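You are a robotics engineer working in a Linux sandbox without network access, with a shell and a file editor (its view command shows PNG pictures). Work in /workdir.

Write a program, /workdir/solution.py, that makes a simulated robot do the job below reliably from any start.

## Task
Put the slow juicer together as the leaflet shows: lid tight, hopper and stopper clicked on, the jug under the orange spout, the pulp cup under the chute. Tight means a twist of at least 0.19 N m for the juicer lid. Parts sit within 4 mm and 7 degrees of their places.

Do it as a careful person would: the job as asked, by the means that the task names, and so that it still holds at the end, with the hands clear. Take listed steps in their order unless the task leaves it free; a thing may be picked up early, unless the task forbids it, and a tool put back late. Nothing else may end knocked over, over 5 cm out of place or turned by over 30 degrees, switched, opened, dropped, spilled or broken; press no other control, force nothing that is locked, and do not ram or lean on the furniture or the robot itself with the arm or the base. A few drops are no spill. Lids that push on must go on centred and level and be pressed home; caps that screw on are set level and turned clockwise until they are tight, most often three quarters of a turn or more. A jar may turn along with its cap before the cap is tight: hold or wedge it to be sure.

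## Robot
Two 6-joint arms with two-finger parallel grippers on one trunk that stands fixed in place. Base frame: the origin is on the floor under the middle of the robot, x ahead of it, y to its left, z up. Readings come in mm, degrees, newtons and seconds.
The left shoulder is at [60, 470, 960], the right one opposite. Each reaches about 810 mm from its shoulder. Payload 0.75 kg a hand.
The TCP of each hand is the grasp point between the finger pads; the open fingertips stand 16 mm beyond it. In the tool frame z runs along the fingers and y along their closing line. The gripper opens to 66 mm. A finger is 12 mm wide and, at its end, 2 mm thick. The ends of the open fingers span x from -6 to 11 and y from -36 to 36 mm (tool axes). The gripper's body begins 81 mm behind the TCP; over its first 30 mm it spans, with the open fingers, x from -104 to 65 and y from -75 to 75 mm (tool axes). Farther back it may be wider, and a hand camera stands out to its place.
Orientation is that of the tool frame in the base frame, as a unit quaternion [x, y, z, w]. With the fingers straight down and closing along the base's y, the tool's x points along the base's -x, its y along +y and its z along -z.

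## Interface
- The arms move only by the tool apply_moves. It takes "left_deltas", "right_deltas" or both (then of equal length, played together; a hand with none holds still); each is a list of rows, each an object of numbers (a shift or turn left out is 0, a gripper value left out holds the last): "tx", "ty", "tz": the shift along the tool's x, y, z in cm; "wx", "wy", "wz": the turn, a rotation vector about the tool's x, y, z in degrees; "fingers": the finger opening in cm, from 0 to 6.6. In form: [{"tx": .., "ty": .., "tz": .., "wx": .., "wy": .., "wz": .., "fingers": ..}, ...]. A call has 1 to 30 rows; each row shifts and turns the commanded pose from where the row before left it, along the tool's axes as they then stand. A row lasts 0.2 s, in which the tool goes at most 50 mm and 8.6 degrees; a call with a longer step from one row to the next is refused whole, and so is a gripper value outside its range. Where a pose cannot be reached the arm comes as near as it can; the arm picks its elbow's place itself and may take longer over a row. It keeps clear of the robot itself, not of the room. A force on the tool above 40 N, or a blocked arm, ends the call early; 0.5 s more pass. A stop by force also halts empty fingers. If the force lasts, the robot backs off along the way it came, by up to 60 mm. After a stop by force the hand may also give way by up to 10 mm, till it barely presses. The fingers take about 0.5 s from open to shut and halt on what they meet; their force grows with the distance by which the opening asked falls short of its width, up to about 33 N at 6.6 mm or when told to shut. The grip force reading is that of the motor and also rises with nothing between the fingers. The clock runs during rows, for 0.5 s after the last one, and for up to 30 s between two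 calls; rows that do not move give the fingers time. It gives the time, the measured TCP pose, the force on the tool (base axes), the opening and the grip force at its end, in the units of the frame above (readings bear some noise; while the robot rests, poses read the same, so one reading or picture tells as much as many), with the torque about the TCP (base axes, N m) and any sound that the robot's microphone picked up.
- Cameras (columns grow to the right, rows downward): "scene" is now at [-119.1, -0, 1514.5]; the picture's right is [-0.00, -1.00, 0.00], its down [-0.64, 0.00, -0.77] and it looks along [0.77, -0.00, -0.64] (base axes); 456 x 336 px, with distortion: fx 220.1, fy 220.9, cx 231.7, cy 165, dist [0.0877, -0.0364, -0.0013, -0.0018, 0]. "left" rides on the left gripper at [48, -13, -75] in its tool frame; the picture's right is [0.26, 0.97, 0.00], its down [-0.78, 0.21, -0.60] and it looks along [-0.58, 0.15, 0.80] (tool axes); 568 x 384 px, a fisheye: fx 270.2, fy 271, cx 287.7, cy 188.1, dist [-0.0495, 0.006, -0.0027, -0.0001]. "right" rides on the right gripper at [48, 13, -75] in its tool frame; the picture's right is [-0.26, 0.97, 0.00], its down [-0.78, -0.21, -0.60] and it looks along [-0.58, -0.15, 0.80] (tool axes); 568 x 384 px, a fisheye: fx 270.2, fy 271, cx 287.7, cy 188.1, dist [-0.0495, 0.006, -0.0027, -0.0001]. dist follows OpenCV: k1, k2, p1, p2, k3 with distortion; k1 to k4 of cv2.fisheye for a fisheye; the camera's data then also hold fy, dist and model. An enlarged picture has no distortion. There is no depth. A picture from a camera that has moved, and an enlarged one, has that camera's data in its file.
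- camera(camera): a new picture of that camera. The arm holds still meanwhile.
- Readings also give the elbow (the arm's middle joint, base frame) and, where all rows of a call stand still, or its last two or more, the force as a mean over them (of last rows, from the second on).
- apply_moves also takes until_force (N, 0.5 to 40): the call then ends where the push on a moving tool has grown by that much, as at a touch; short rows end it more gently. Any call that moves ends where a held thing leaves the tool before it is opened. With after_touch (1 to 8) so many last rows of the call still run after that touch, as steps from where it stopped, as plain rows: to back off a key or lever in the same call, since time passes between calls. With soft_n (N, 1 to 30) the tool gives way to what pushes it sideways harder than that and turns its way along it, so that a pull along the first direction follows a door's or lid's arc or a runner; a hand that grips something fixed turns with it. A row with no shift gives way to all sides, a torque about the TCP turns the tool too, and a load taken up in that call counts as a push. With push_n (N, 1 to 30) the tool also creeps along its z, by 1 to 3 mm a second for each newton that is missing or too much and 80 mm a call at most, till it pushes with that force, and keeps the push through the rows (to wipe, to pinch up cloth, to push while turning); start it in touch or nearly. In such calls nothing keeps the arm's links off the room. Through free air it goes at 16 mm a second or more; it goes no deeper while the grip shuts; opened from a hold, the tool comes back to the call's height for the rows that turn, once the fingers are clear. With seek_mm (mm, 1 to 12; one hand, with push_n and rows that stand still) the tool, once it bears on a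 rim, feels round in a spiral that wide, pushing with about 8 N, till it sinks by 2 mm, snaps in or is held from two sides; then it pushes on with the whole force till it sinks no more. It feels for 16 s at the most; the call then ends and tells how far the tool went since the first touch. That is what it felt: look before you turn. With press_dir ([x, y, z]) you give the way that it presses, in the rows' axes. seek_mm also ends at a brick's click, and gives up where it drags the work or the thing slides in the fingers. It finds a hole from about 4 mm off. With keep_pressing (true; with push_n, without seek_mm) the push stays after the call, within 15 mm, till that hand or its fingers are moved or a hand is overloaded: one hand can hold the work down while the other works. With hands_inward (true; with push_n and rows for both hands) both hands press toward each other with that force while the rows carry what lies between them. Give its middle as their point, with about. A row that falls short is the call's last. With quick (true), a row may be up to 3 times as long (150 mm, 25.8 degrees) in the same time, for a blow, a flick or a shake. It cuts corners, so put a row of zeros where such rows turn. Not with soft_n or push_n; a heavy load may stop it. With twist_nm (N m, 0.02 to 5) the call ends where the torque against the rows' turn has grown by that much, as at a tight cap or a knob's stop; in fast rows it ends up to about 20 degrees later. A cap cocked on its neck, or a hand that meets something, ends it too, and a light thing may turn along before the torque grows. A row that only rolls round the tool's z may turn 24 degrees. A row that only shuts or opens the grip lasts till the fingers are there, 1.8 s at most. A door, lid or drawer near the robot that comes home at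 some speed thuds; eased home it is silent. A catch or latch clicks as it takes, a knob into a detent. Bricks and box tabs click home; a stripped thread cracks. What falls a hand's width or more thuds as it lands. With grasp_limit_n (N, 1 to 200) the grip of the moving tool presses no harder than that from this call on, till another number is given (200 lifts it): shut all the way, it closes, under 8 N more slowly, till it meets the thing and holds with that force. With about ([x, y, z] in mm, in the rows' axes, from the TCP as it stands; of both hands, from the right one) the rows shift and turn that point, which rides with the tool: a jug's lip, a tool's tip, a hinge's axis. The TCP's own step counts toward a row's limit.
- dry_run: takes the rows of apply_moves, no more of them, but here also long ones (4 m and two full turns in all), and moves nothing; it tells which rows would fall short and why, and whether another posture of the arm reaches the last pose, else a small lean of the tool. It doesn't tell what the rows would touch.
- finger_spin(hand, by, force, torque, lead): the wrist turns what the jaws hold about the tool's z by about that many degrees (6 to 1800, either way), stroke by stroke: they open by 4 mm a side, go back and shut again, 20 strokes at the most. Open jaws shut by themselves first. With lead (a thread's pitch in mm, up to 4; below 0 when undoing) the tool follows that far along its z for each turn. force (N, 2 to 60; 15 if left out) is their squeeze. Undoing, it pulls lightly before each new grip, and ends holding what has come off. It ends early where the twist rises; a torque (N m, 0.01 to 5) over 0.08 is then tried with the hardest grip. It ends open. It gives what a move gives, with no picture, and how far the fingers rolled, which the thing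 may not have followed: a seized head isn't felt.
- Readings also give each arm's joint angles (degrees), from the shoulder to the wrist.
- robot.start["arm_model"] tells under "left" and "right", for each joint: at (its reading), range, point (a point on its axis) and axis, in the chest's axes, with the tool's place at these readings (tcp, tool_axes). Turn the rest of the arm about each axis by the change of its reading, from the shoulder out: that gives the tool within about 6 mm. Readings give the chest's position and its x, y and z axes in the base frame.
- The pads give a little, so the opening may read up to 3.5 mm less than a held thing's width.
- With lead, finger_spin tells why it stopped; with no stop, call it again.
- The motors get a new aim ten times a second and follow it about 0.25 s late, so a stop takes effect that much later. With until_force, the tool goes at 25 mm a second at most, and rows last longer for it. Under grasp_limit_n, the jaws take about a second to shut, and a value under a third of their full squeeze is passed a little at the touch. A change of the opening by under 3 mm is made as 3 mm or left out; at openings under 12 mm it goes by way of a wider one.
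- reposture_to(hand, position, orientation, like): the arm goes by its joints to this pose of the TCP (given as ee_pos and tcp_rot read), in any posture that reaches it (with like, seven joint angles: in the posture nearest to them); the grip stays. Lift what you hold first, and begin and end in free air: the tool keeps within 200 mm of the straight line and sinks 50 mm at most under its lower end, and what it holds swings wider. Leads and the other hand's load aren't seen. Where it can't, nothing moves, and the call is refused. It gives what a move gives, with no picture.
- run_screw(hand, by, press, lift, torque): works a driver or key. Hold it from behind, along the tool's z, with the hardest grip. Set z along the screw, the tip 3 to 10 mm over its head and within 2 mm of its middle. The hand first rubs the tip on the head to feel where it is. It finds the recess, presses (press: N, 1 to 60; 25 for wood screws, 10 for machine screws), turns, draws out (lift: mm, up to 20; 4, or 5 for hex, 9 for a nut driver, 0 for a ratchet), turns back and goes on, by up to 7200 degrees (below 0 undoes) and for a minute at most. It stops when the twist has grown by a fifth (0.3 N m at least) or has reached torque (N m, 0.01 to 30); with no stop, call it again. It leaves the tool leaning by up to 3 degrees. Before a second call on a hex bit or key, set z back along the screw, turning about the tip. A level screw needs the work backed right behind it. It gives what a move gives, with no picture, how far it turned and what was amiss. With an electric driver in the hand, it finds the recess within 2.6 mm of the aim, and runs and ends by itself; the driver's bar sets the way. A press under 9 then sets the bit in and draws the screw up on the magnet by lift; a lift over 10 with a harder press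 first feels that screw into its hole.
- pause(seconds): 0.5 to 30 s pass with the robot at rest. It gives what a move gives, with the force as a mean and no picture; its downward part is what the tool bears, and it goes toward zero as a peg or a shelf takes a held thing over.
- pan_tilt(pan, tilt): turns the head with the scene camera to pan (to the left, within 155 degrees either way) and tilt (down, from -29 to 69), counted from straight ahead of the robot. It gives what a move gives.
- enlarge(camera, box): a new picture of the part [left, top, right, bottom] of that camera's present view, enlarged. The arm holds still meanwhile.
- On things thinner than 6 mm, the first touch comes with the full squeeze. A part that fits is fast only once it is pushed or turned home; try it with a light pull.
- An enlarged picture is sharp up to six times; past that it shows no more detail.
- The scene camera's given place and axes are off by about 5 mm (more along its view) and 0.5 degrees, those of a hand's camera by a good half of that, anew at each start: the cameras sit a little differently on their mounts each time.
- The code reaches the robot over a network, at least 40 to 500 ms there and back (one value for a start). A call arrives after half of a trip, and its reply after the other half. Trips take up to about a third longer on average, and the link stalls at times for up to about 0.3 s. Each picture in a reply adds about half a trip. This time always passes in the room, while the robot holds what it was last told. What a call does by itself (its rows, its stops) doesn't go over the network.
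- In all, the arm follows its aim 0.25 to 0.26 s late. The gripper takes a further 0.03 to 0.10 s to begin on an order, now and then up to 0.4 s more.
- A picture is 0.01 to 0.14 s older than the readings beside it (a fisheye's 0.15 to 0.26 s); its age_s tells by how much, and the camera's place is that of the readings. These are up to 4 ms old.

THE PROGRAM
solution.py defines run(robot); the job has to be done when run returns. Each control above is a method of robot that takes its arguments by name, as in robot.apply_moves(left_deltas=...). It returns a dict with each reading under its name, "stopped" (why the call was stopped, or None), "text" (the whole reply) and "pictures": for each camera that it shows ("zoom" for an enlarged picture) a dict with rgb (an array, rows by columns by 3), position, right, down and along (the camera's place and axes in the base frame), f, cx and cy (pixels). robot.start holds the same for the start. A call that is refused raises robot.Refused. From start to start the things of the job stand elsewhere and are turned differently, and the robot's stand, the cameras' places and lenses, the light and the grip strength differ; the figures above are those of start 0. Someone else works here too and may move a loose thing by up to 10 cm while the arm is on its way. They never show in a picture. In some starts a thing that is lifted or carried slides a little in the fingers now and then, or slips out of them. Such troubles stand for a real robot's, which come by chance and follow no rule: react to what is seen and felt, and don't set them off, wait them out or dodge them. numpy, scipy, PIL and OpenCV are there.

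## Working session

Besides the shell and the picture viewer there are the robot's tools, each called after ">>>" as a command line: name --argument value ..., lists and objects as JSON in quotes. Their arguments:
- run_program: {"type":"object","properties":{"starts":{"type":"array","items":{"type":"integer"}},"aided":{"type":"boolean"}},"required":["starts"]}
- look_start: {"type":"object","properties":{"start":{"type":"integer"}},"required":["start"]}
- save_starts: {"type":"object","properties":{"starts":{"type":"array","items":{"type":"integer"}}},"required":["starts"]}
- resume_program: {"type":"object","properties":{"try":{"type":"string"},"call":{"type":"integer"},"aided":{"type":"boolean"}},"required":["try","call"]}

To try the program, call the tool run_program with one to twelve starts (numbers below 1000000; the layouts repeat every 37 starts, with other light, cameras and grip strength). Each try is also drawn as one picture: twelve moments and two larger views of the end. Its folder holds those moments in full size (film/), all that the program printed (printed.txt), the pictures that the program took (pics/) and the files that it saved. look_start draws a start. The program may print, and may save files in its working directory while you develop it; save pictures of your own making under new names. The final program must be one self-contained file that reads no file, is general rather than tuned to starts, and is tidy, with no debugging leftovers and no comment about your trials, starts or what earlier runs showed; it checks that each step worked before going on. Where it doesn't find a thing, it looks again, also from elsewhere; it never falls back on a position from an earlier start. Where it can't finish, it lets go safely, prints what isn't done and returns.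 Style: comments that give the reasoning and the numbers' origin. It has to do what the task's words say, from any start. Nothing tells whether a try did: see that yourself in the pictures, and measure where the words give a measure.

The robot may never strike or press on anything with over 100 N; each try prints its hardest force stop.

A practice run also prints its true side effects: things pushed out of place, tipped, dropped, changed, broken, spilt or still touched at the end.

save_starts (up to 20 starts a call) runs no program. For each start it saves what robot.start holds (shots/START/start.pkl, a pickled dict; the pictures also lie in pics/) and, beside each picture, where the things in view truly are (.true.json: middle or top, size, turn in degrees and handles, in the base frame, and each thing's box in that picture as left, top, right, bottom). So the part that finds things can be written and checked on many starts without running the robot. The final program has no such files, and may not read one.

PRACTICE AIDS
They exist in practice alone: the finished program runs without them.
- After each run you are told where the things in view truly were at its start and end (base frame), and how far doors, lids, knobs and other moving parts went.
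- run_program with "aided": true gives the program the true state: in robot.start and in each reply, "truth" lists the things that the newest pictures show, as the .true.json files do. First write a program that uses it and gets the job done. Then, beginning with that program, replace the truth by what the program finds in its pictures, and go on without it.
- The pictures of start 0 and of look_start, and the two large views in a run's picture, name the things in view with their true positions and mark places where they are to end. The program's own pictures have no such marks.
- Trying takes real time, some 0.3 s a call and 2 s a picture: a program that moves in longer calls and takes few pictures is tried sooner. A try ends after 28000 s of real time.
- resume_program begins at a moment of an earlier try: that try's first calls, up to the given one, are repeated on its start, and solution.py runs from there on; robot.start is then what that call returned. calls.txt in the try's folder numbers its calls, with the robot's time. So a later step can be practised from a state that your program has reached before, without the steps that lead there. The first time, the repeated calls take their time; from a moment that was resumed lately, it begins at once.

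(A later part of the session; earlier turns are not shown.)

```bash
cd /workdir; cat src/c_arm.py
```

```text
from src.b_parts import *
# ----------------------------------------------------------------------------
# What is believed. The errors of the arms and the cameras and the places of the
# things share one covariance, so that every picture improves all of them.
# ----------------------------------------------------------------------------

def six(mm, degrees):
    return np.repeat([mm, degrees], 3).astype(float)


class Belief:
    def __init__(self):
        self.x, self.cov = np.zeros(0), np.zeros((0, 0))

    def add(self, sd):
        slot = slice(len(self.x), len(self.x) + len(sd))
        self.x, self.cov = np.pad(self.x, (0, len(sd))), np.pad(self.cov, (0, len(sd)))
        self.loosen(slot, sd)
        return slot

    def loosen(self, slot, sd, keep=1.0):
        """Lets these values drift by sd; only the share `keep` of what was known of them stays."""
        self.x[slot] *= keep
        self.cov[slot] *= keep
        self.cov[:, slot] *= keep
        self.cov[slot, slot] += np.diag(np.square(sd))

    def tell(self, rows, miss, sd):
        """Takes in that rows @ x is `miss` more than believed, give or take sd."""
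        gain = self.cov @ rows.T @ np.linalg.inv(rows @ self.cov @ rows.T + np.diag(np.square(sd)))
        self.x, self.cov = self.x + gain @ miss, self.cov - gain @ rows @ self.cov


class Body:
    """A thing, a finger or a camera. It stands in the room or rides on an arm (its parent)."""

    def __init__(self, belief, name, shape=None):
        self.belief, self.name, self.shape = belief, name, shape
        self.slot = belief.add(np.zeros(6))
        self.parent = self.local = None
        self.support = 0.0  # the share of its edges that the last look at it confirmed

    def put(self, M, sd):
        self.parent, self.local = None, M
        self.belief.loosen(self.slot, sd, keep=0)

    def forget(self):
        self.parent = self.local = None

    def ride(self, parent):
        """Goes over to another parent. Where it is, and how surely, stays the same."""
        M, before, change = self.pose, self.motion(), np.eye(len(self.belief.x))
        self.parent, self.local = parent, inv(parent.pose) @ M if parent else M
        self.belief.x[self.slot] = 0
        after = self.motion()
        change[self.slot] += np.linalg.solve(after[:, self.slot], before - after)
        self.belief.cov = change @ self.belief.cov @ change.T

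    def shake(self, sd, about=None):
        """Allows that it has shifted and turned by sd, about its foot or a point in its parent's frame."""
        A = carry(np.zeros(3) if about is None else about - self.relative[:3, 3]) * sd
        self.belief.cov[self.slot, self.slot] += A @ A.T

    def settle(self, M, sd):
        """Takes in that it has come to rest at M in its parent's frame."""
        self.belief.tell(np.eye(len(self.belief.x))[self.slot], gap(self.relative, M), sd)

    @property
    def known(self):
        return self.local is not None and (not isinstance(self.parent, Body) or self.parent.known)

    @property
    def relative(self):
        return nudged(self.local, self.belief.x[self.slot])

    @property
    def pose(self):
        return self.parent.pose @ self.relative if self.parent else self.relative

    def motion(self):
        """How the believed values move this body: 6 rows, a twist about the origin."""
        rows = self.parent.motion() if self.parent else np.zeros((6, len(self.belief.x)))
        R = self.parent.pose[:3, :3] if self.parent else np.eye(3)
        rows[:, self.slot] = carry(self.pose[:3, 3]) @ np.kron(np.eye(2), R)
        return rows


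# ----------------------------------------------------------------------------
# The arms. Angles used here: the arm's azimuth, the upper arm from the vertical,
# the elbow from straight, and the wrist's roll, pitch and roll.
# ----------------------------------------------------------------------------

AXES = np.s_[np.arange(6), :3, [2, 1, 1, 2, 1, 2]]  # picks each joint's axis from the stack of their frames


class Trouble(Exception):
    """A step did not go as planned."""


class Arm:
    # Inside the joints' ranges, and away from the straight elbow and wrist, where the arm is hard to steer.
    LOW, HIGH = np.array([-165, -70, 14, -135, 8, -170]), np.array([165, 80, 158, 135, 120, 170])
    # Friction holds each joint this far short of its aim (measured by moving to and fro in small steps).
    DRAG = np.array([0.17, 0.95, 0.45, 0.27, 0.32, 0.22])
    # A joint comes to rest this far from where it is sent, since it sticks and slips (the scatter of small steps).
    JERK = np.array([0.09, 0.14, 0.35, 0.22, 0.22, 0.18])
    # N m for each degree that a joint is kept from its aim (measured by pressing a fingertip on the board).
    STIFFNESS = np.array([2.0, 4.3, 4.5, 1.0, 2.3, 0.6])
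    # Play in the gears, which the readings do not show (the scatter left when the hand camera checks them).
    PLAY = np.array([0.12, 0.15, 0.2, 0.3, 0.3, 0.3])

    def __init__(self, robot, side, belief):
        self.robot, self.side, self.belief = robot, side, belief
        model = robot.start["arm_model"][side]
        joints = np.array([*model["point"], model["tcp"]]) + robot.start["chest position"]
        self.shoulder = joints[1]
        self.links = norm(joints[[3, 5, 7]] - joints[[1, 3, 5]])
        q = self.angles(pose(np.transpose(model["tool_axes"]), joints[7]))
        self.sense = np.sign(np.sum(np.delete(model["axis"], 2, 0) * np.array(self.frames(q))[AXES], 1))
        self.zero = q - self.sense * np.delete(model["at"], 2)
        # The true tool is off the read one by an offset in each joint, the play, and a shift and lean of the whole.
        self.offset, self.play = belief.add([1, 1.5, 1.5, 2.5, 3, 2.5]), belief.add(self.PLAY)
        self.stand = belief.add([10, 6, 6, 0.4, 0.7, 0.2])
        self.fingers = {s: Body(belief, "finger", FINGERS[s]) for s in FINGERS}
        self.camera, self.held, self.taken_from, self.snapped = Body(belief, side), None, None, False
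        self.read(robot.start)
        self.aim, self.bias, self.drag = self.q.copy(), np.zeros(6), self.DRAG.copy()
        self.lag_cov = np.array([np.diag([0.3, 0.2 * d]) ** 2 for d in self.DRAG])
        self.camera.parent = self
        self.camera.local = inv(self.tool(self.q)) @ View(robot.start["pictures"][side]).pose
        belief.loosen(self.camera.slot, six(3, 0.3))

    def read(self, reply):
        # The angles are read to 0.1 degree, which is 1 mm at the tool; the TCP's reading is ten times finer.
        q, tcp = self.sense * np.delete(reply[self.side + "_joint angles"], 2) + self.zero, reply[self.side + "_ee_pos"]
        levers = (self.tool(q + 0.01 * np.eye(6)) - self.tool(q))[:, :3, 3].T / 0.01
        self.q = q + levers.T @ np.linalg.solve(levers @ levers.T + 4 * np.eye(3), tcp - self.tool(q)[:3, 3])
        self.opening = reply[self.side + "_finger_gap"]
        self.force = np.array(reply[self.side + "_wrist_force"])
        for s, finger in self.fingers.items():
            finger.parent, finger.local = self, pose(p=(0, s * self.opening / 2, 0))

    def frames(self, q):
        """The frame after each joint, and the tool's."""
        q, M, out = np.asarray(q, float), pose(p=self.shoulder), []
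        for k, (axis, length) in enumerate(zip((2, 1, 1, 2, 1, 2), (0, *self.links[:2], 0, 0, self.links[2]))):
            out.append(M @ hinge(axis, q[..., k]))
            M = out[-1] @ pose(p=length * UP)
        return out + [M]

    def tool(self, q):
        return self.frames(q)[-1]

    def angles(self, H):
        """The angles that put the tool at H (or at a stack of poses), elbow up."""
        upper, fore, hand = self.links
        w = H[..., :3, 3] - hand * H[..., :3, 2] - self.shoulder
        cos = (norm(w) ** 2 - upper ** 2 - fore ** 2) / (2 * upper * fore)
        elbow = np.arccos(np.clip(cos, -1, 1))
        rise = np.arctan2(norm(w[..., :2]), w[..., 2]) - np.arctan2(fore * np.sin(elbow), upper + fore * np.cos(elbow))
        q = np.degrees([np.arctan2(w[..., 1], w[..., 0]), rise, elbow])
        W = hinge(1, -q[1] - q[2]) @ spin(-q[0]) @ H
        wrist = np.degrees([np.arctan2(W[..., 1, 2], W[..., 0, 2]), np.arccos(np.clip(W[..., 2, 2], -1, 1)),
                            np.arctan2(W[..., 2, 1], -W[..., 2, 0])])
        return np.moveaxis(np.concatenate([q, wrist]), 0, -1)

    def errors(self):
        x, base = self.belief.x, pose(p=self.shoulder)
        return x[self.offset] + x[self.play], nudged(base, x[self.stand]) @ inv(base)

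    def true(self, q):
        """Where the tool is believed to be when the arm reads q."""
        joints, stand = self.errors()
        return stand @ self.tool(q + joints)

    def reading_for(self, H, spare=0):
        """What the arm has to read for the tool truly to be at H, and whether it gets there with degrees to spare."""
        joints, stand = self.errors()
        q = self.angles(inv(stand) @ H)
        inside = np.all((q - joints > self.LOW + spare * np.array([1, 1, 3, 1, 1, 1])) & (q - joints < self.HIGH - spare), -1)
        return q - joints, inside & (q[..., 2] > 5)

    @property
    def pose(self):
        return self.true(self.q)

    def jacobian(self):
        """The twist about the origin that one degree of each joint gives."""
        joints, stand = self.errors()
        frames = stand @ np.array(self.frames(self.q + joints)[:6])
        axes = frames[AXES]
        return np.c_[np.radians(np.cross(frames[:, :3, 3], axes)), axes].T

    def motion(self):
        rows = np.zeros((6, len(self.belief.x)))
        rows[:, self.offset] = rows[:, self.play] = self.jacobian()
        rows[:, self.stand] = carry(self.shoulder)
        return rows

    def burden(self, q):
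        """How hard the shoulder works: 0 near the body, 1 at a reach of 710 mm. Its sag and friction grow with it."""
        return (max(norm(self.tool(q)[:2, 3] - self.shoulder[:2]) - 330, 0) / 380) ** 2

    def friction(self, q):
        return self.drag * [1, 1 + 0.6 * self.burden(q), 1, 1, 1, 1]

    def lag(self, q, way):
        """Reading less aim for joints that last moved in the given ways."""
        return np.array([0, 0.2 + 1.6 * self.burden(q), 0.05, 0, 0.15, 0]) + self.bias - way * self.friction(q)

    def learn_lag(self, aim, way, moved):
        """After a free move, the joints that were driven tell how they sag and how large their friction is."""
        miss = self.q - aim - self.lag(self.q, way)
        for j in np.nonzero(way)[0]:
            row, cov = np.array([1, -way[j]]), self.lag_cov[j] + np.diag([0.1 + 0.004 * moved[j], 0.005]) ** 2
            gain = cov @ row / (row @ cov @ row + 0.15 ** 2)
            self.bias[j] += gain[0] * miss[j]
            self.drag[j] = np.clip(self.drag[j] + gain[1] * miss[j], 0.6 * self.DRAG[j], 2 * self.DRAG[j])
            self.lag_cov[j] = cov - np.outer(gain, row @ cov)

    def send(self, rows, **options):
        """One call of apply_moves. Tells why it ended early, if it did."""
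        before = self.q
        self.reply = self.robot.apply_moves(**{self.side + "_deltas": rows}, **options)
        self.read(self.reply)
        self.snapped |= "snap" in self.reply["text"]
        keep = 0.98 * np.exp(-np.abs(self.q - before).max() / 40)
        self.belief.loosen(self.play, self.PLAY * np.sqrt(1 - keep ** 2), keep)
        cut = self.reply["stopped"] or ("out of reach" if "out of reach" in self.reply["text"] else None)
        if cut:  # the robot now aims at the pose that it read at the stop, which was a little earlier
            self.aim = self.q - self.lag(self.q, 0)
            self.lag_cov[:, 0, 0] += self.drag ** 2
        return cut

    def steps(self, aims, **options):
        """Sends rows that take the robot's aim through these angles. Tells why they ended early, if they did."""
        poses = [self.tool(self.aim)]
        for a, b in zip([self.aim] + aims, aims):  # a row may go 50 mm
            poses += list(self.tool(np.linspace(a, b, int(stride(self.tool(a), self.tool(b)) / 44) + 2)[1:]))
        rows, self.aim = [row_between(A, B) for A, B in zip(poses, poses[1:])], aims[-1].copy()
        for k in range(0, len(rows), 30):
            cut = self.send(rows[k:k + 30], **options)
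            if cut:
                return cut
        return None

    def run(self, path, pace=30, touching=False, **options):
        """Moves so that the arm reads the angles of the path in turn, at `pace` mm a row.

        Every joint is aimed past its goal by its lag. One that has no way to go is left as it sticks. In free air
        the friction's share is taken back at the end, or the joints would creep on.
        """
        aims, last, since, driven = [self.aim], self.q, self.q, np.zeros(6)
        for goal in path:
            way = np.where(np.abs(goal - since) > 0.05, np.sign(goal - since), 0)
            driven, since = np.where(way != 0, way, driven), np.where(way != 0, goal, since)
            count = int(stride(self.tool(last), self.tool(goal)) / pace) + 1
            for q in np.linspace(last, goal, count + 1)[1:]:
                aims.append(np.where(way != 0, q - self.lag(q, way), aims[-1]))
            last = goal
        before, end = self.q, aims[-1]
        cut = self.steps(aims[1:] + ([end] if touching else [end] * 3 + [end - driven * self.friction(last)]), **options)
        if not cut and not touching:
            self.learn_lag(end, driven, np.abs(self.q - before))
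        return cut

    def relax(self):
        """Aims at where the arm is, so that it no longer pushes on what it touches."""
        return self.steps([self.q - self.lag(self.q, 0)])

    def line(self, *goals, step=12):
        """The readings along straight lines through these true poses."""
        A, path = self.pose, []
        for B in goals:
            count = int(stride(A, B) / step) + 1
            path += [nudged(A, gap(A, B) * k / count) for k in range(1, count + 1)]
            A = B
        q, fine = self.reading_for(np.array(path))
        if not fine[-1] or np.abs(np.diff(np.vstack([self.q, q]), axis=0)).max() > 40:
            raise Trouble(f"the {self.side} hand cannot reach")
        return q

    def miss(self, H, point):
        """The twist, about a point that rides on the tool, that would take the tool to H."""
        twist = gap(self.pose, H)
        twist[:3] = apply(H, point) - apply(self.pose, point)
        return twist

    def steer(self, H, point, caution):
        """The readings for a short step that brings a point of the tool to its place at H.

        A joint jerks whenever it moves, so beside the shoulder only those are used that gain more than their jerk
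        (times `caution`) costs. The elbow jerks too much to be of use.
        """
        slack = six(0.3, 1.5)
        J, miss = carry(-apply(self.pose, point)) @ self.jacobian() / slack[:, None], self.miss(H, point) / slack
        options = []
        for used in itertools.product((0, 1), [1], [0], (0, 1), (0, 1), (0, 1)):
            A = J * used
            step = np.linalg.solve(A.T @ A + np.eye(6) / 4 ** 2, A.T @ miss)
            options.append((np.sum((A @ step - miss) ** 2) + np.sum((caution * self.JERK * A) ** 2), step))
        return self.q + min(options, key=lambda option: option[0])[1]

    def pressing(self, H, point, force):
        """Readings past H by what each joint gives under a force (base axes) at a point that rides on the tool.

        A plain step downward would push mostly along the fingers, where the arm is stiffest, and shove the work aside.
        """
        levers = (carry(-apply(H, point)) @ self.jacobian())[:3]
        return self.reading_for(H)[0] + np.degrees(force @ levers) / 1000 / self.STIFFNESS

    def grip(self, opening, rows=2, **options):
        return self.send([{"fingers": opening / 10}] + [{"tx": 0}] * rows, **options)

    def limbs(self):
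        """Upper arm and forearm, as far as they hide things or are in the way."""
        joints, stand = self.errors()
        frames = self.frames(self.q + joints)
        return Shape(Wire(apply(stand, [frames[k][:3, 3] for k in (1, 2, 4)]), 42))


def stride(A, B):
    """The size of a step in mm; a degree counts 5.5 mm, about as in the limits of a row."""
    twist = gap(A, B)
    return max(norm(twist[:3]), 5.5 * norm(twist[3:]))


def row_between(A, B):
    step = inv(A) @ B
    return dict(zip(("tx", "ty", "tz", "wx", "wy", "wz"), map(float, [*step[:3, 3] / 10, *rotvec(step[:3, :3])])))
```

```bash
cd /workdir; cat src/d_eyes.py src/d_find.py
```

```text
from src.c_arm import *
# ----------------------------------------------------------------------------
# Looking: the believed edges of everything in view are drawn onto the picture's.
# ----------------------------------------------------------------------------

def visible_edges(view, shape, M, screens=(), spacing=4.5):
    """Points and across-directions (in the shape's frame) of the edges that the view should show of a shape at M."""
    eye, middle = view.pose[:3, 3], apply(M, shape.middle)
    local_eye, scale = apply(inv(M), eye), view.lens["f"] / max(norm(middle - eye), 60)
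    none = np.zeros((0, 3)), np.zeros((0, 3))
    off_axis = np.arccos(np.clip(unit(middle - eye) @ view.pose[:3, 2], -1, 1))
    if off_axis - np.arcsin(min(1, shape.reach / norm(middle - eye))) > view.half_angle:
        return none
    X, N, outline, which = shape.edges(local_eye, np.clip(spacing / scale, 1, min(9, shape.reach / 8)))
    keep = np.nonzero(view.shows(view.project(apply(M, X))))[0]
    keep = keep[~shape.hides((X + 0.3 * N * outline[:, None])[keep], local_eye, which=which[keep])]
    for screen, S, grow in screens:
        if len(keep):
            keep = keep[~screen.hides(apply(inv(S) @ M, X[keep]), apply(inv(S), eye), grow)]
    return (X[keep], N[keep]) if len(keep) > 5 else none


def pixel_rates(view, X, about):
    """Pixels of the points X, and how a twist about a point moves them: (6, n, 2)."""
    uv = view.project(X)
    steps = [np.eye(3)[k] + 0 * X for k in range(3)] + [np.radians(np.cross(np.eye(3)[k], X - about)) for k in range(3)]
    return uv, np.array([view.project(X + step) - uv for step in steps])


class Eyes:
    def __init__(self, robot, belief, arms, things):
        self.robot, self.belief, self.arms, self.things = robot, belief, arms, things
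        self.head = Body(belief, "scene")
        self.wide = {arm.side: View(robot.start["pictures"][arm.side]) for arm in arms}
        for arm in arms:
            self.wide[arm.side].mount(arm.camera, self.wide[arm.side].pose)
        self.dice = np.random.default_rng(0)

    def aim_head(self, tilt):
        self.robot.pan_tilt(pan=0, tilt=tilt)
        self.head.put(self.picture(self.head).pose, six(9, 0.6))

    def picture(self, camera):
        view = View(self.robot.camera(camera=camera.name)["pictures"][camera.name])
        self.wide[camera.name] = view.mount(camera, view.pose)
        if camera.parent:  # the arm may have crept since it was read
            camera.parent.q = camera.parent.angles(view.pose @ inv(camera.local))
        return view

    def zoom(self, camera, point, field):
        """An enlarged picture, about `field` mm wide round a point."""
        wide, arm = self.wide[camera.name], camera.parent
        wide.follow()
        width = np.clip(field * wide.lens["f"] / norm(point - wide.pose[:3, 3]), wide.size[0] / 6, wide.size[0] / 2)
        half = width / 2 * (np.ones(2) if arm else wide.size / wide.size[0])
        uv = np.clip(wide.project(point), half, wide.size - half)
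        reply = self.robot.enlarge(camera=camera.name, box=[float(b) for b in (*(uv - half), *(uv + half))])
        return View(reply["pictures"]["zoom"]).mount(camera, arm.tool(arm.q) @ camera.local if arm else camera.local)

    def panorama(self):
        """The table in one picture, pieced together from enlarged ones. It is taken bare of the arms."""
        def matrix(lens):
            return (np.array([[lens["f"], 0, lens["cx"]], [0, lens["f"], lens["cy"]], [0, 0, 1]])
                    @ [lens["right"], lens["down"], lens["along"]])

        lens = {key: self.wide["scene"].lens[key] for key in ("position", "right", "down", "along")}
        lens.update(f=800, cx=700, cy=340)
        total = np.zeros((540, 1400, 4), np.float32)
        for x, y in itertools.product((370, 680), (-540, -180, 180, 540)):
            tile = self.zoom(self.head, np.array([x, y, TABLE + 40]), 520)
            fade = np.outer(*[np.hanning(n) for n in tile.size[::-1]])[..., None]  # a seam would look like an edge
            total += cv2.warpPerspective(np.float32(np.dstack([tile.lens["rgb"] * fade, fade])),
                                         matrix(lens) @ np.linalg.inv(matrix(tile.lens)), total.shape[1::-1])
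        lens["rgb"] = total[..., :3] / np.maximum(total[..., 3:], 1e-9)
        return View({**lens, "bare": True}).mount(self.head, self.head.local)

    def arms_in(self, view):
        return [] if "bare" in view.lens else self.arms

    def screens(self, view, but=None):
        """All that may hide something in this view, each with the margin that its edges are given."""
        out = [(b.shape, b.pose, -0.4 if b.name == "board" else 1.5) for b in self.things.values() if b.known and b is not but]
        for arm in self.arms_in(view):
            out += [(f.shape, f.pose, 1.5) for f in arm.fingers.values() if f is not but]
            if view.camera is not arm.camera:
                out += [(HAND, arm.pose, 3), (arm.limbs(), np.eye(4), 5)]
        return out

    def sights(self, views, only=None):
        """The edges that each view should show of each body."""
        out = []
        for view in views:
            view.follow()
            fingers = [f for arm in self.arms_in(view) for f in arm.fingers.values()]
            for body in only or fingers + [b for b in self.things.values() if b.known]:
                # Only the wedge of a finger is modelled closely enough to measure by, and not at an enlarged close-up.
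                if body.name == "finger" and body.parent is view.camera.parent and "dist" not in view.lens:
                    continue
                X, N = visible_edges(view, body.shape, body.pose, self.screens(view, body))
                keep = X[:, 2] > -30 if body.name == "finger" else slice(None)
                if len(X[keep]):
                    out.append((view, body, X[keep], N[keep]))
        return out

    def leeway(self, group):
        """How far these sights of one view may be off together: rows and spread of their twist, and the sd in pixels."""
        view, lead = max(group, key=lambda s: len(s[2]))[:2]
        view.follow()
        about = apply(lead.pose, lead.shape.middle)
        rows = carry(-about) @ (lead.motion() - view.camera.motion())
        value, axes = np.linalg.eigh(rows @ self.belief.cov @ rows.T)
        spread = axes * np.sqrt(np.maximum(value, 0))
        X = np.vstack([apply(b.pose, X) for _, b, X, _ in group])
        N = np.vstack([N @ b.pose[:3, :3].T for _, b, _, N in group])
        X, N = X[::len(X) // 350 + 1], N[::len(X) // 350 + 1]
        d = view.across(X, N)[1]
        sd = np.median(norm(np.einsum("knc,nc,kj->nj", pixel_rates(view, X, about)[1], d, spread)))
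        return X, d, about, rows, spread, sd

    def home_in(self, view, sights):
        """Tries guesses drawn from the belief, so that the fine fit starts within a few pixels of the edges.

        Things that can only be off together are tried together, and those with the most edges first.
        """
        mine, variance = sorted((s for s in sights if s[0] is view), key=lambda s: -len(s[2])), np.diag(self.belief.cov)
        own = [s for s in mine if s[1].name == "finger" and s[1].parent is view.camera.parent]
        hands = [[s for s in mine if s[1].parent is arm] for arm in self.arms if arm is not view.camera.parent]
        firm = [s for s in mine if s[1].parent not in self.arms and np.all(variance[s[1].slot][:5] < [150, 150, 150, 1, 1])]
        for group in [own, firm, *hands] + [[s] for s in mine if s[1].name != "finger"]:
            points = sum(len(s[2]) for s in group)
            if points < 25:
                continue
            X, d, about, rows, spread, sd = self.leeway(group)
            if sd < 2.5 or (group is not own and points < 8 * sd and all(s[1].name == "finger" for s in group)):
                continue
            centre = np.zeros(6)
            for count, share in ((int(np.clip(100 * sd ** 2, 1000, 6000)), 1.4), (600, 0.3), (300, 0.1)):
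                twist = spread @ centre
                uv, rates = pixel_rates(view, about + twist[:3] + (X - about) @ rot(twist[3:]).T, about + twist[:3])
                draws = np.vstack([np.zeros(6), share * self.dice.standard_normal((count, 6))])
                shifts = ((draws @ spread.T) @ rates.reshape(6, -1)).reshape(len(draws), -1, 2)
                score = view.agreement(view.edge_maps(4 if sd * share > 4 else 2), uv + shifts, d)
                centre = centre + draws[np.argmax(score - 0.004 * norm(centre + draws) ** 2)]
            self.belief.tell(rows, spread @ centre, six(0.7, 0.3))

    def register(self, views, only=None):
        """Updates the belief by these pictures. Tells, for each thing they should show, how many edge points it had."""
        belief = self.belief
        prior, cov = belief.x.copy(), belief.cov.copy()
        sights = self.sights(views, only)
        for view in views:
            self.home_in(view, sights)
        vague = {sight[:2] for sight in sights if self.leeway([sight])[-1] > 4}
        belief.cov, doubted = cov, set()
        for reach in (8, 6, 5, 4, 3, 3, 2.5):
            if reach in (8, 4):
                sights = [sight for sight in self.sights(views, only) if sight[:2] not in vague]
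            H, g, hits = np.zeros(cov.shape), np.zeros(len(cov)), {}
            for view, body, X, N in sights:
                view.follow()
                M = body.pose
                about = apply(M, X.mean(0))
                info, pull, hit = edge_pull(view, apply(M, X), N @ M[:3, :3].T, about, reach)
                hits.setdefault(body, []).append(hit)
                if body not in doubted:
                    # However many points agree, the shapes and the lens are only this good.
                    slop = six(1.5, 0.3) if body.name == "board" else six(0.15, 0.15)
                    damp = np.linalg.inv(np.eye(6) + info @ np.diag(slop ** 2))
                    rows = carry(-about) @ (body.motion() - view.camera.motion())
                    H, g = H + rows.T @ damp @ info @ rows, g + rows.T @ damp @ pull
            hits = {body: np.concatenate(h) for body, h in hits.items()}
            if reach <= 4:
                doubted = {body for body, h in hits.items() if h.mean() < FAINT}
            inverse = np.linalg.inv(np.eye(len(cov)) + H @ cov)
            belief.x = prior + cov @ inverse @ (g + H @ (belief.x - prior))
        belief.cov = (cov @ inverse + (cov @ inverse).T) / 2
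        for body, h in hits.items():
            body.support = h.mean()
        return {body: len(h) for body, h in hits.items()}

    def refit(self, views, body, sd, about=None):
        """Fits a thing afresh from a wider doubt, and keeps that only if it explains the pictures clearly better."""
        before = self.belief.x.copy(), self.belief.cov.copy(), body.support
        body.shake(sd, about)
        self.register(views, [body] + [b for b in self.things.values() if b.known and b.parent is body])
        if body.support < max(before[2] + 0.08, 0.45):
            self.belief.x, self.belief.cov, body.support = before


FAINT = 0.25  # a thing with fewer of its edges confirmed is not where it is believed to be


def edge_pull(view, X, N, about, reach):
    """Normal equations for the twist about a point that lays these edges on the picture's, and which are met."""
    miss, scale, sure = view.match(X, N, reach)
    weight = sure / (1 + (miss * scale / (0.35 * reach)) ** 2) ** 2 / ((0.7 / scale) ** 2 + 0.2 ** 2) / 3
    J = np.c_[N, np.radians(np.cross(X - about, N))]
    return J.T @ (J * weight[:, None]), J.T @ (weight * miss), sure * (np.abs(miss) < 0.3 + 1 / scale)
from src.d_eyes import *
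# ----------------------------------------------------------------------------
# Finding things anywhere on the table: each is tried at every place, and in
# every way that it can rest, for edges of its outline beside its colour.
# ----------------------------------------------------------------------------

def grid(xs, ys, step):
    return np.stack(np.meshgrid(np.arange(*xs, step), np.arange(*ys, step), [0.0]), -1).reshape(-1, 3)


def ground(board, P):
    """The height of what lies under the points: the board or the table."""
    on = np.all(np.abs(apply(inv(board.pose), P)[..., :2]) < board.shape.box[1, :2], -1)
    return board.pose[2, 3] + on * board.shape.box[1, 2]


def lying_tilts(shape):
    """The tilts at which a round thing lies on one straight stretch of its outline without falling over."""
    rz = np.vstack([s.rz for s in shape.solids if isinstance(s, Lathe) and not s.at.any()])
    rim = rz[ConvexHull(rz).vertices]
    along, middle = np.roll(rim, -1, 0) - rim, np.array([0, shape.middle[2]]) - rim
    under = np.sum(middle * unit(along), 1)
    tilts = np.degrees(np.arctan2(along[:, 1], along[:, 0]))
    return [t for t in tilts[(under > -3) & (under < norm(along) + 3) & (norm(along) > 6)] if t > 30]


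class Search:
    SURE = 0.5  # the share of its edges that a thing must show; where it truly is, it shows 0.6 to 0.9

    def __init__(self, eyes, views):
        self.eyes, self.views, self.board = eyes, views, eyes.things["board"]

    def wood(self, view):
        """The board's colour in this picture, which stands for the light and the camera's cast."""
        uv = view.project(apply(self.board.pose, grid((-150, 151), (-380, 381), 20)))
        tones = view.sample(uv[None])[0][view.shows(uv)]
        return np.median(tones if len(tones) > 20 else view.tones.reshape(-1, 3), 0)

    def unexplained(self, view, name):
        """How near each pixel is to this thing's colour; 0 where something known is."""
        like = view.likeness(self.wood(view) + COLOURS[name])
        for shape, M, _ in self.eyes.screens(view, self.board):
            for solid in shape.solids:
                P = apply(M, solid.skin(25))
                uv = view.project(P[(P - view.pose[:3, 3]) @ view.pose[:3, 2] > 0])
                if len(uv):
                    outline = cv2.convexHull(np.int32(np.clip(uv, -2000, 4000).round()))
                    cv2.fillConvexPoly(like, outline, 0)
                    cv2.polylines(like, [outline], True, 0, 5)
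        return like

    def scores(self, shape, poses, maps):
        """How well the pictures agree with each of these poses, which differ in place only."""
        total, cells = np.zeros(len(poses)), np.unique(poses[:, :2, 3] // 160, axis=0, return_inverse=True)[1].ravel()
        for cell, (view, edges) in itertools.product(range(cells.max() + 1), zip(self.views, maps)):
            k = np.nonzero(cells == cell)[0]
            M = poses[k].mean(0)
            X, N = visible_edges(view, shape, M, spacing=8)
            if len(X):
                uv = view.project(apply(poses[k], X))
                score = view.agreement(edges, uv, view.across(apply(M, X), N @ M[:3, :3].T)[1])
                total[k] += np.where(view.shows(uv).mean(1) > 0.6, np.maximum(score, 0), 0)
        return total

    def rested(self, shape, attitude, places):
        """Poses of a shape in this attitude, let down with its middle over each of the places."""
        P = apply(attitude, shape.skin(5) - shape.middle * UP)
        low = P[ConvexHull(P).vertices]
        low = low[low[:, 2] < low[:, 2].min() + 13]
        poses = np.tile(attitude @ pose(p=-shape.middle * UP), (len(places), 1, 1))
        poses[:, :3, 3] += places + (ground(self.board, places[:, None] + low) - low[:, 2]).max(1)[:, None] * UP
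        return poses

    def peaks(self, shape, poses, scores, count):
        """The best poses that are not in a known thing's place, nor near a better one."""
        out = []
        for k in np.argsort(-scores)[:1000]:
            P = apply(poses[k], shape.skin(12))
            taken = any(b.shape.dist(apply(inv(b.pose), P)).min() < -3 or norm(b.pose[:3, 3] - poses[k][:3, 3]) < 25
                        for b in self.eyes.things.values() if b.known and b is not self.board)
            apart = np.sort([norm(apply(M, shape.skin(12)) - P).max() for M in out] + [1e3, 1e3])
            if not taken and apart[0] > 25 and apart[1] > 130:
                out.append(poses[k])
                LOG2('        score',scores[k].round(2),poses[k][:3,3].round())
                if len(out) == count:
                    break
        return out

    def board_guess(self):
        """The board is yellower than the table along all four sides, whatever else stands on parts of them."""
        view, places, total = self.views[0], grid((300, 750), (-300, 300), 4) + (TABLE + 12) * UP, 0
        corners = self.board.shape.box[1] * np.array([(-1, -1, 0), (1, -1, 0), (1, 1, 0), (-1, 1, 0)])
        for a, b in zip(corners, np.roll(corners, -1, 0)):
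            X, outward = places[:, None] + spaced(a, b, norm(b - a) / 24), np.cross(unit(b - a), UP)
            inner, outer = (view.sample(view.project(X + mm * outward))[..., 2] for mm in (-8, 8))
            total = total + np.tanh(np.median(inner - outer, 1) / 0.06)
        return pose(p=places[total.argmax()] - 12 * UP)

    def guesses(self, name):
        """Poses of a thing with their uncertainty: standing ones first, then those that lean on the board's edge or lie."""
        if name == "board":
            yield self.board_guess(), [8, 8, 0.3, 0.1, 0.1, 1]
            return
        shape = Shape(*[s for s in SHAPES[name].solids if isinstance(s, Lathe) and not s.at.any()])
        places, maps = grid((-230, 280), (-600, 601), 5) + self.board.pose[:3, 3] * [1, 1, 0], []
        places = places[LEAFLET.dist(apply(inv(self.board.pose), places + (TABLE + 10) * UP)) > 10]
        fill, P = 0, places + (TABLE + 12 + 0.8 * shape.middle[2]) * UP
        for view in self.views:
            view.follow()
            like, uv = self.unexplained(view, name), view.project(P)
            maps.append(view.edge_maps(4) * cv2.dilate(np.minimum(2 * like, 1), np.ones((7, 7))))
            fill = fill + view.sample(uv[None], cv2.GaussianBlur(like, (0, 0), 0.2 * shape.reach))[0, :, 0] * view.shows(uv)
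        poses = self.rested(shape, np.eye(4), places)
        poses = poses[poses[:, 2, 3] < ground(self.board, places) + 1]
        standing = self.peaks(shape, poses, self.scores(shape, poses, maps), 3)
        for M in standing[:1]:
            yield self.turned(name, M), [5, 5, 0.3, 0.3, 0.3, 3]
        near, foot = places[np.argsort(-fill)[:900]], shape.solids[-1].rz[1, 0]
        for tilts, sd in (((11, 15, 20), [7, 7, 0.5, 4, 4, 4]), (lying_tilts(shape), [5, 5, 1.5, 4, 4, 8])):
            sets = []
            for tilt, way in itertools.product(tilts, range(0, 360, 20)):
                poses = self.rested(shape, spin(way) @ hinge(1, tilt) @ spin(-way), near)
                if tilt < 30:  # leaning, it touches the table with one side of its foot and has the other over the board
                    low, high = (apply(poses, apply(spin(way), (s * foot, 0, 0))[None])[:, 0] for s in (1, -1))
                    poses = poses[(low[:, 2] < TABLE + 4) & (ground(self.board, high) > TABLE + 6)]
                if len(poses) and (tilt < 175 or way == 0):
                    sets.append(poses)
            if sets:
                for M in self.peaks(shape, np.vstack(sets), np.concatenate([self.scores(shape, s, maps) for s in sets]), 3):
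                    yield self.turned(name, M), sd
        for M in standing[1:]:
            yield self.turned(name, M), [5, 5, 0.3, 0.3, 0.3, 3]

    def turned(self, name, M):
        """The pose turned about its axis so that the part's orange piece lies on the most orange."""
        if name not in PARTS or not PARTS[name].period:
            return M
        poses = M @ spin(np.arange(0, 360, 3))
        P, total = apply(poses, SHAPES[name].solids[-1].skin(5)), 0
        for view in self.views:
            uv = view.project(P)
            orange = cv2.GaussianBlur(view.likeness(self.wood(view) + ORANGE), (0, 0), 2)
            total = total + (view.sample(uv, orange)[..., 0] * view.shows(uv)).mean(1)
        return poses[np.argmax(total)]

    def find(self, name):
        """Fits each guess to the pictures, and keeps the best if enough of its edges are there."""
        body, belief = self.eyes.things[name], self.eyes.belief
        body.forget()
        before, best = (belief.x, belief.cov), None
        for M, sd in self.guesses(name):
            belief.x, belief.cov = before[0].copy(), before[1].copy()
            body.put(M, six(0, 0))
            P = apply(M, body.shape.skin(8))
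            body.shake(sd, P[P[:, 2] < P[:, 2].min() + 1].mean(0))  # it stays on the ground where it touches
            points = self.eyes.register(self.views, [body]).get(body, 0)
            LOG2('     ',name,apply(M,body.shape.middle*UP).round(),round(lean(M)),'->',apply(body.pose,body.shape.middle*UP).round(),round(lean(body.pose)),points,round(body.support,2))
            merit = body.support - 0.12 * (lean(M) > 30)  # from one side a standing thing may look like a lying one
            if points > 12 and body.support > (self.SURE if name in COLOURS else FAINT) and (not best or merit > best[0]):
                best = merit, body.support, M, belief.x, belief.cov
            body.local, (belief.x, belief.cov) = None, before
            if best and best[0] > self.SURE + 0.15:
                break
        if best:
            body.support, body.local, belief.x, belief.cov = best[1:]
        return body.known
```

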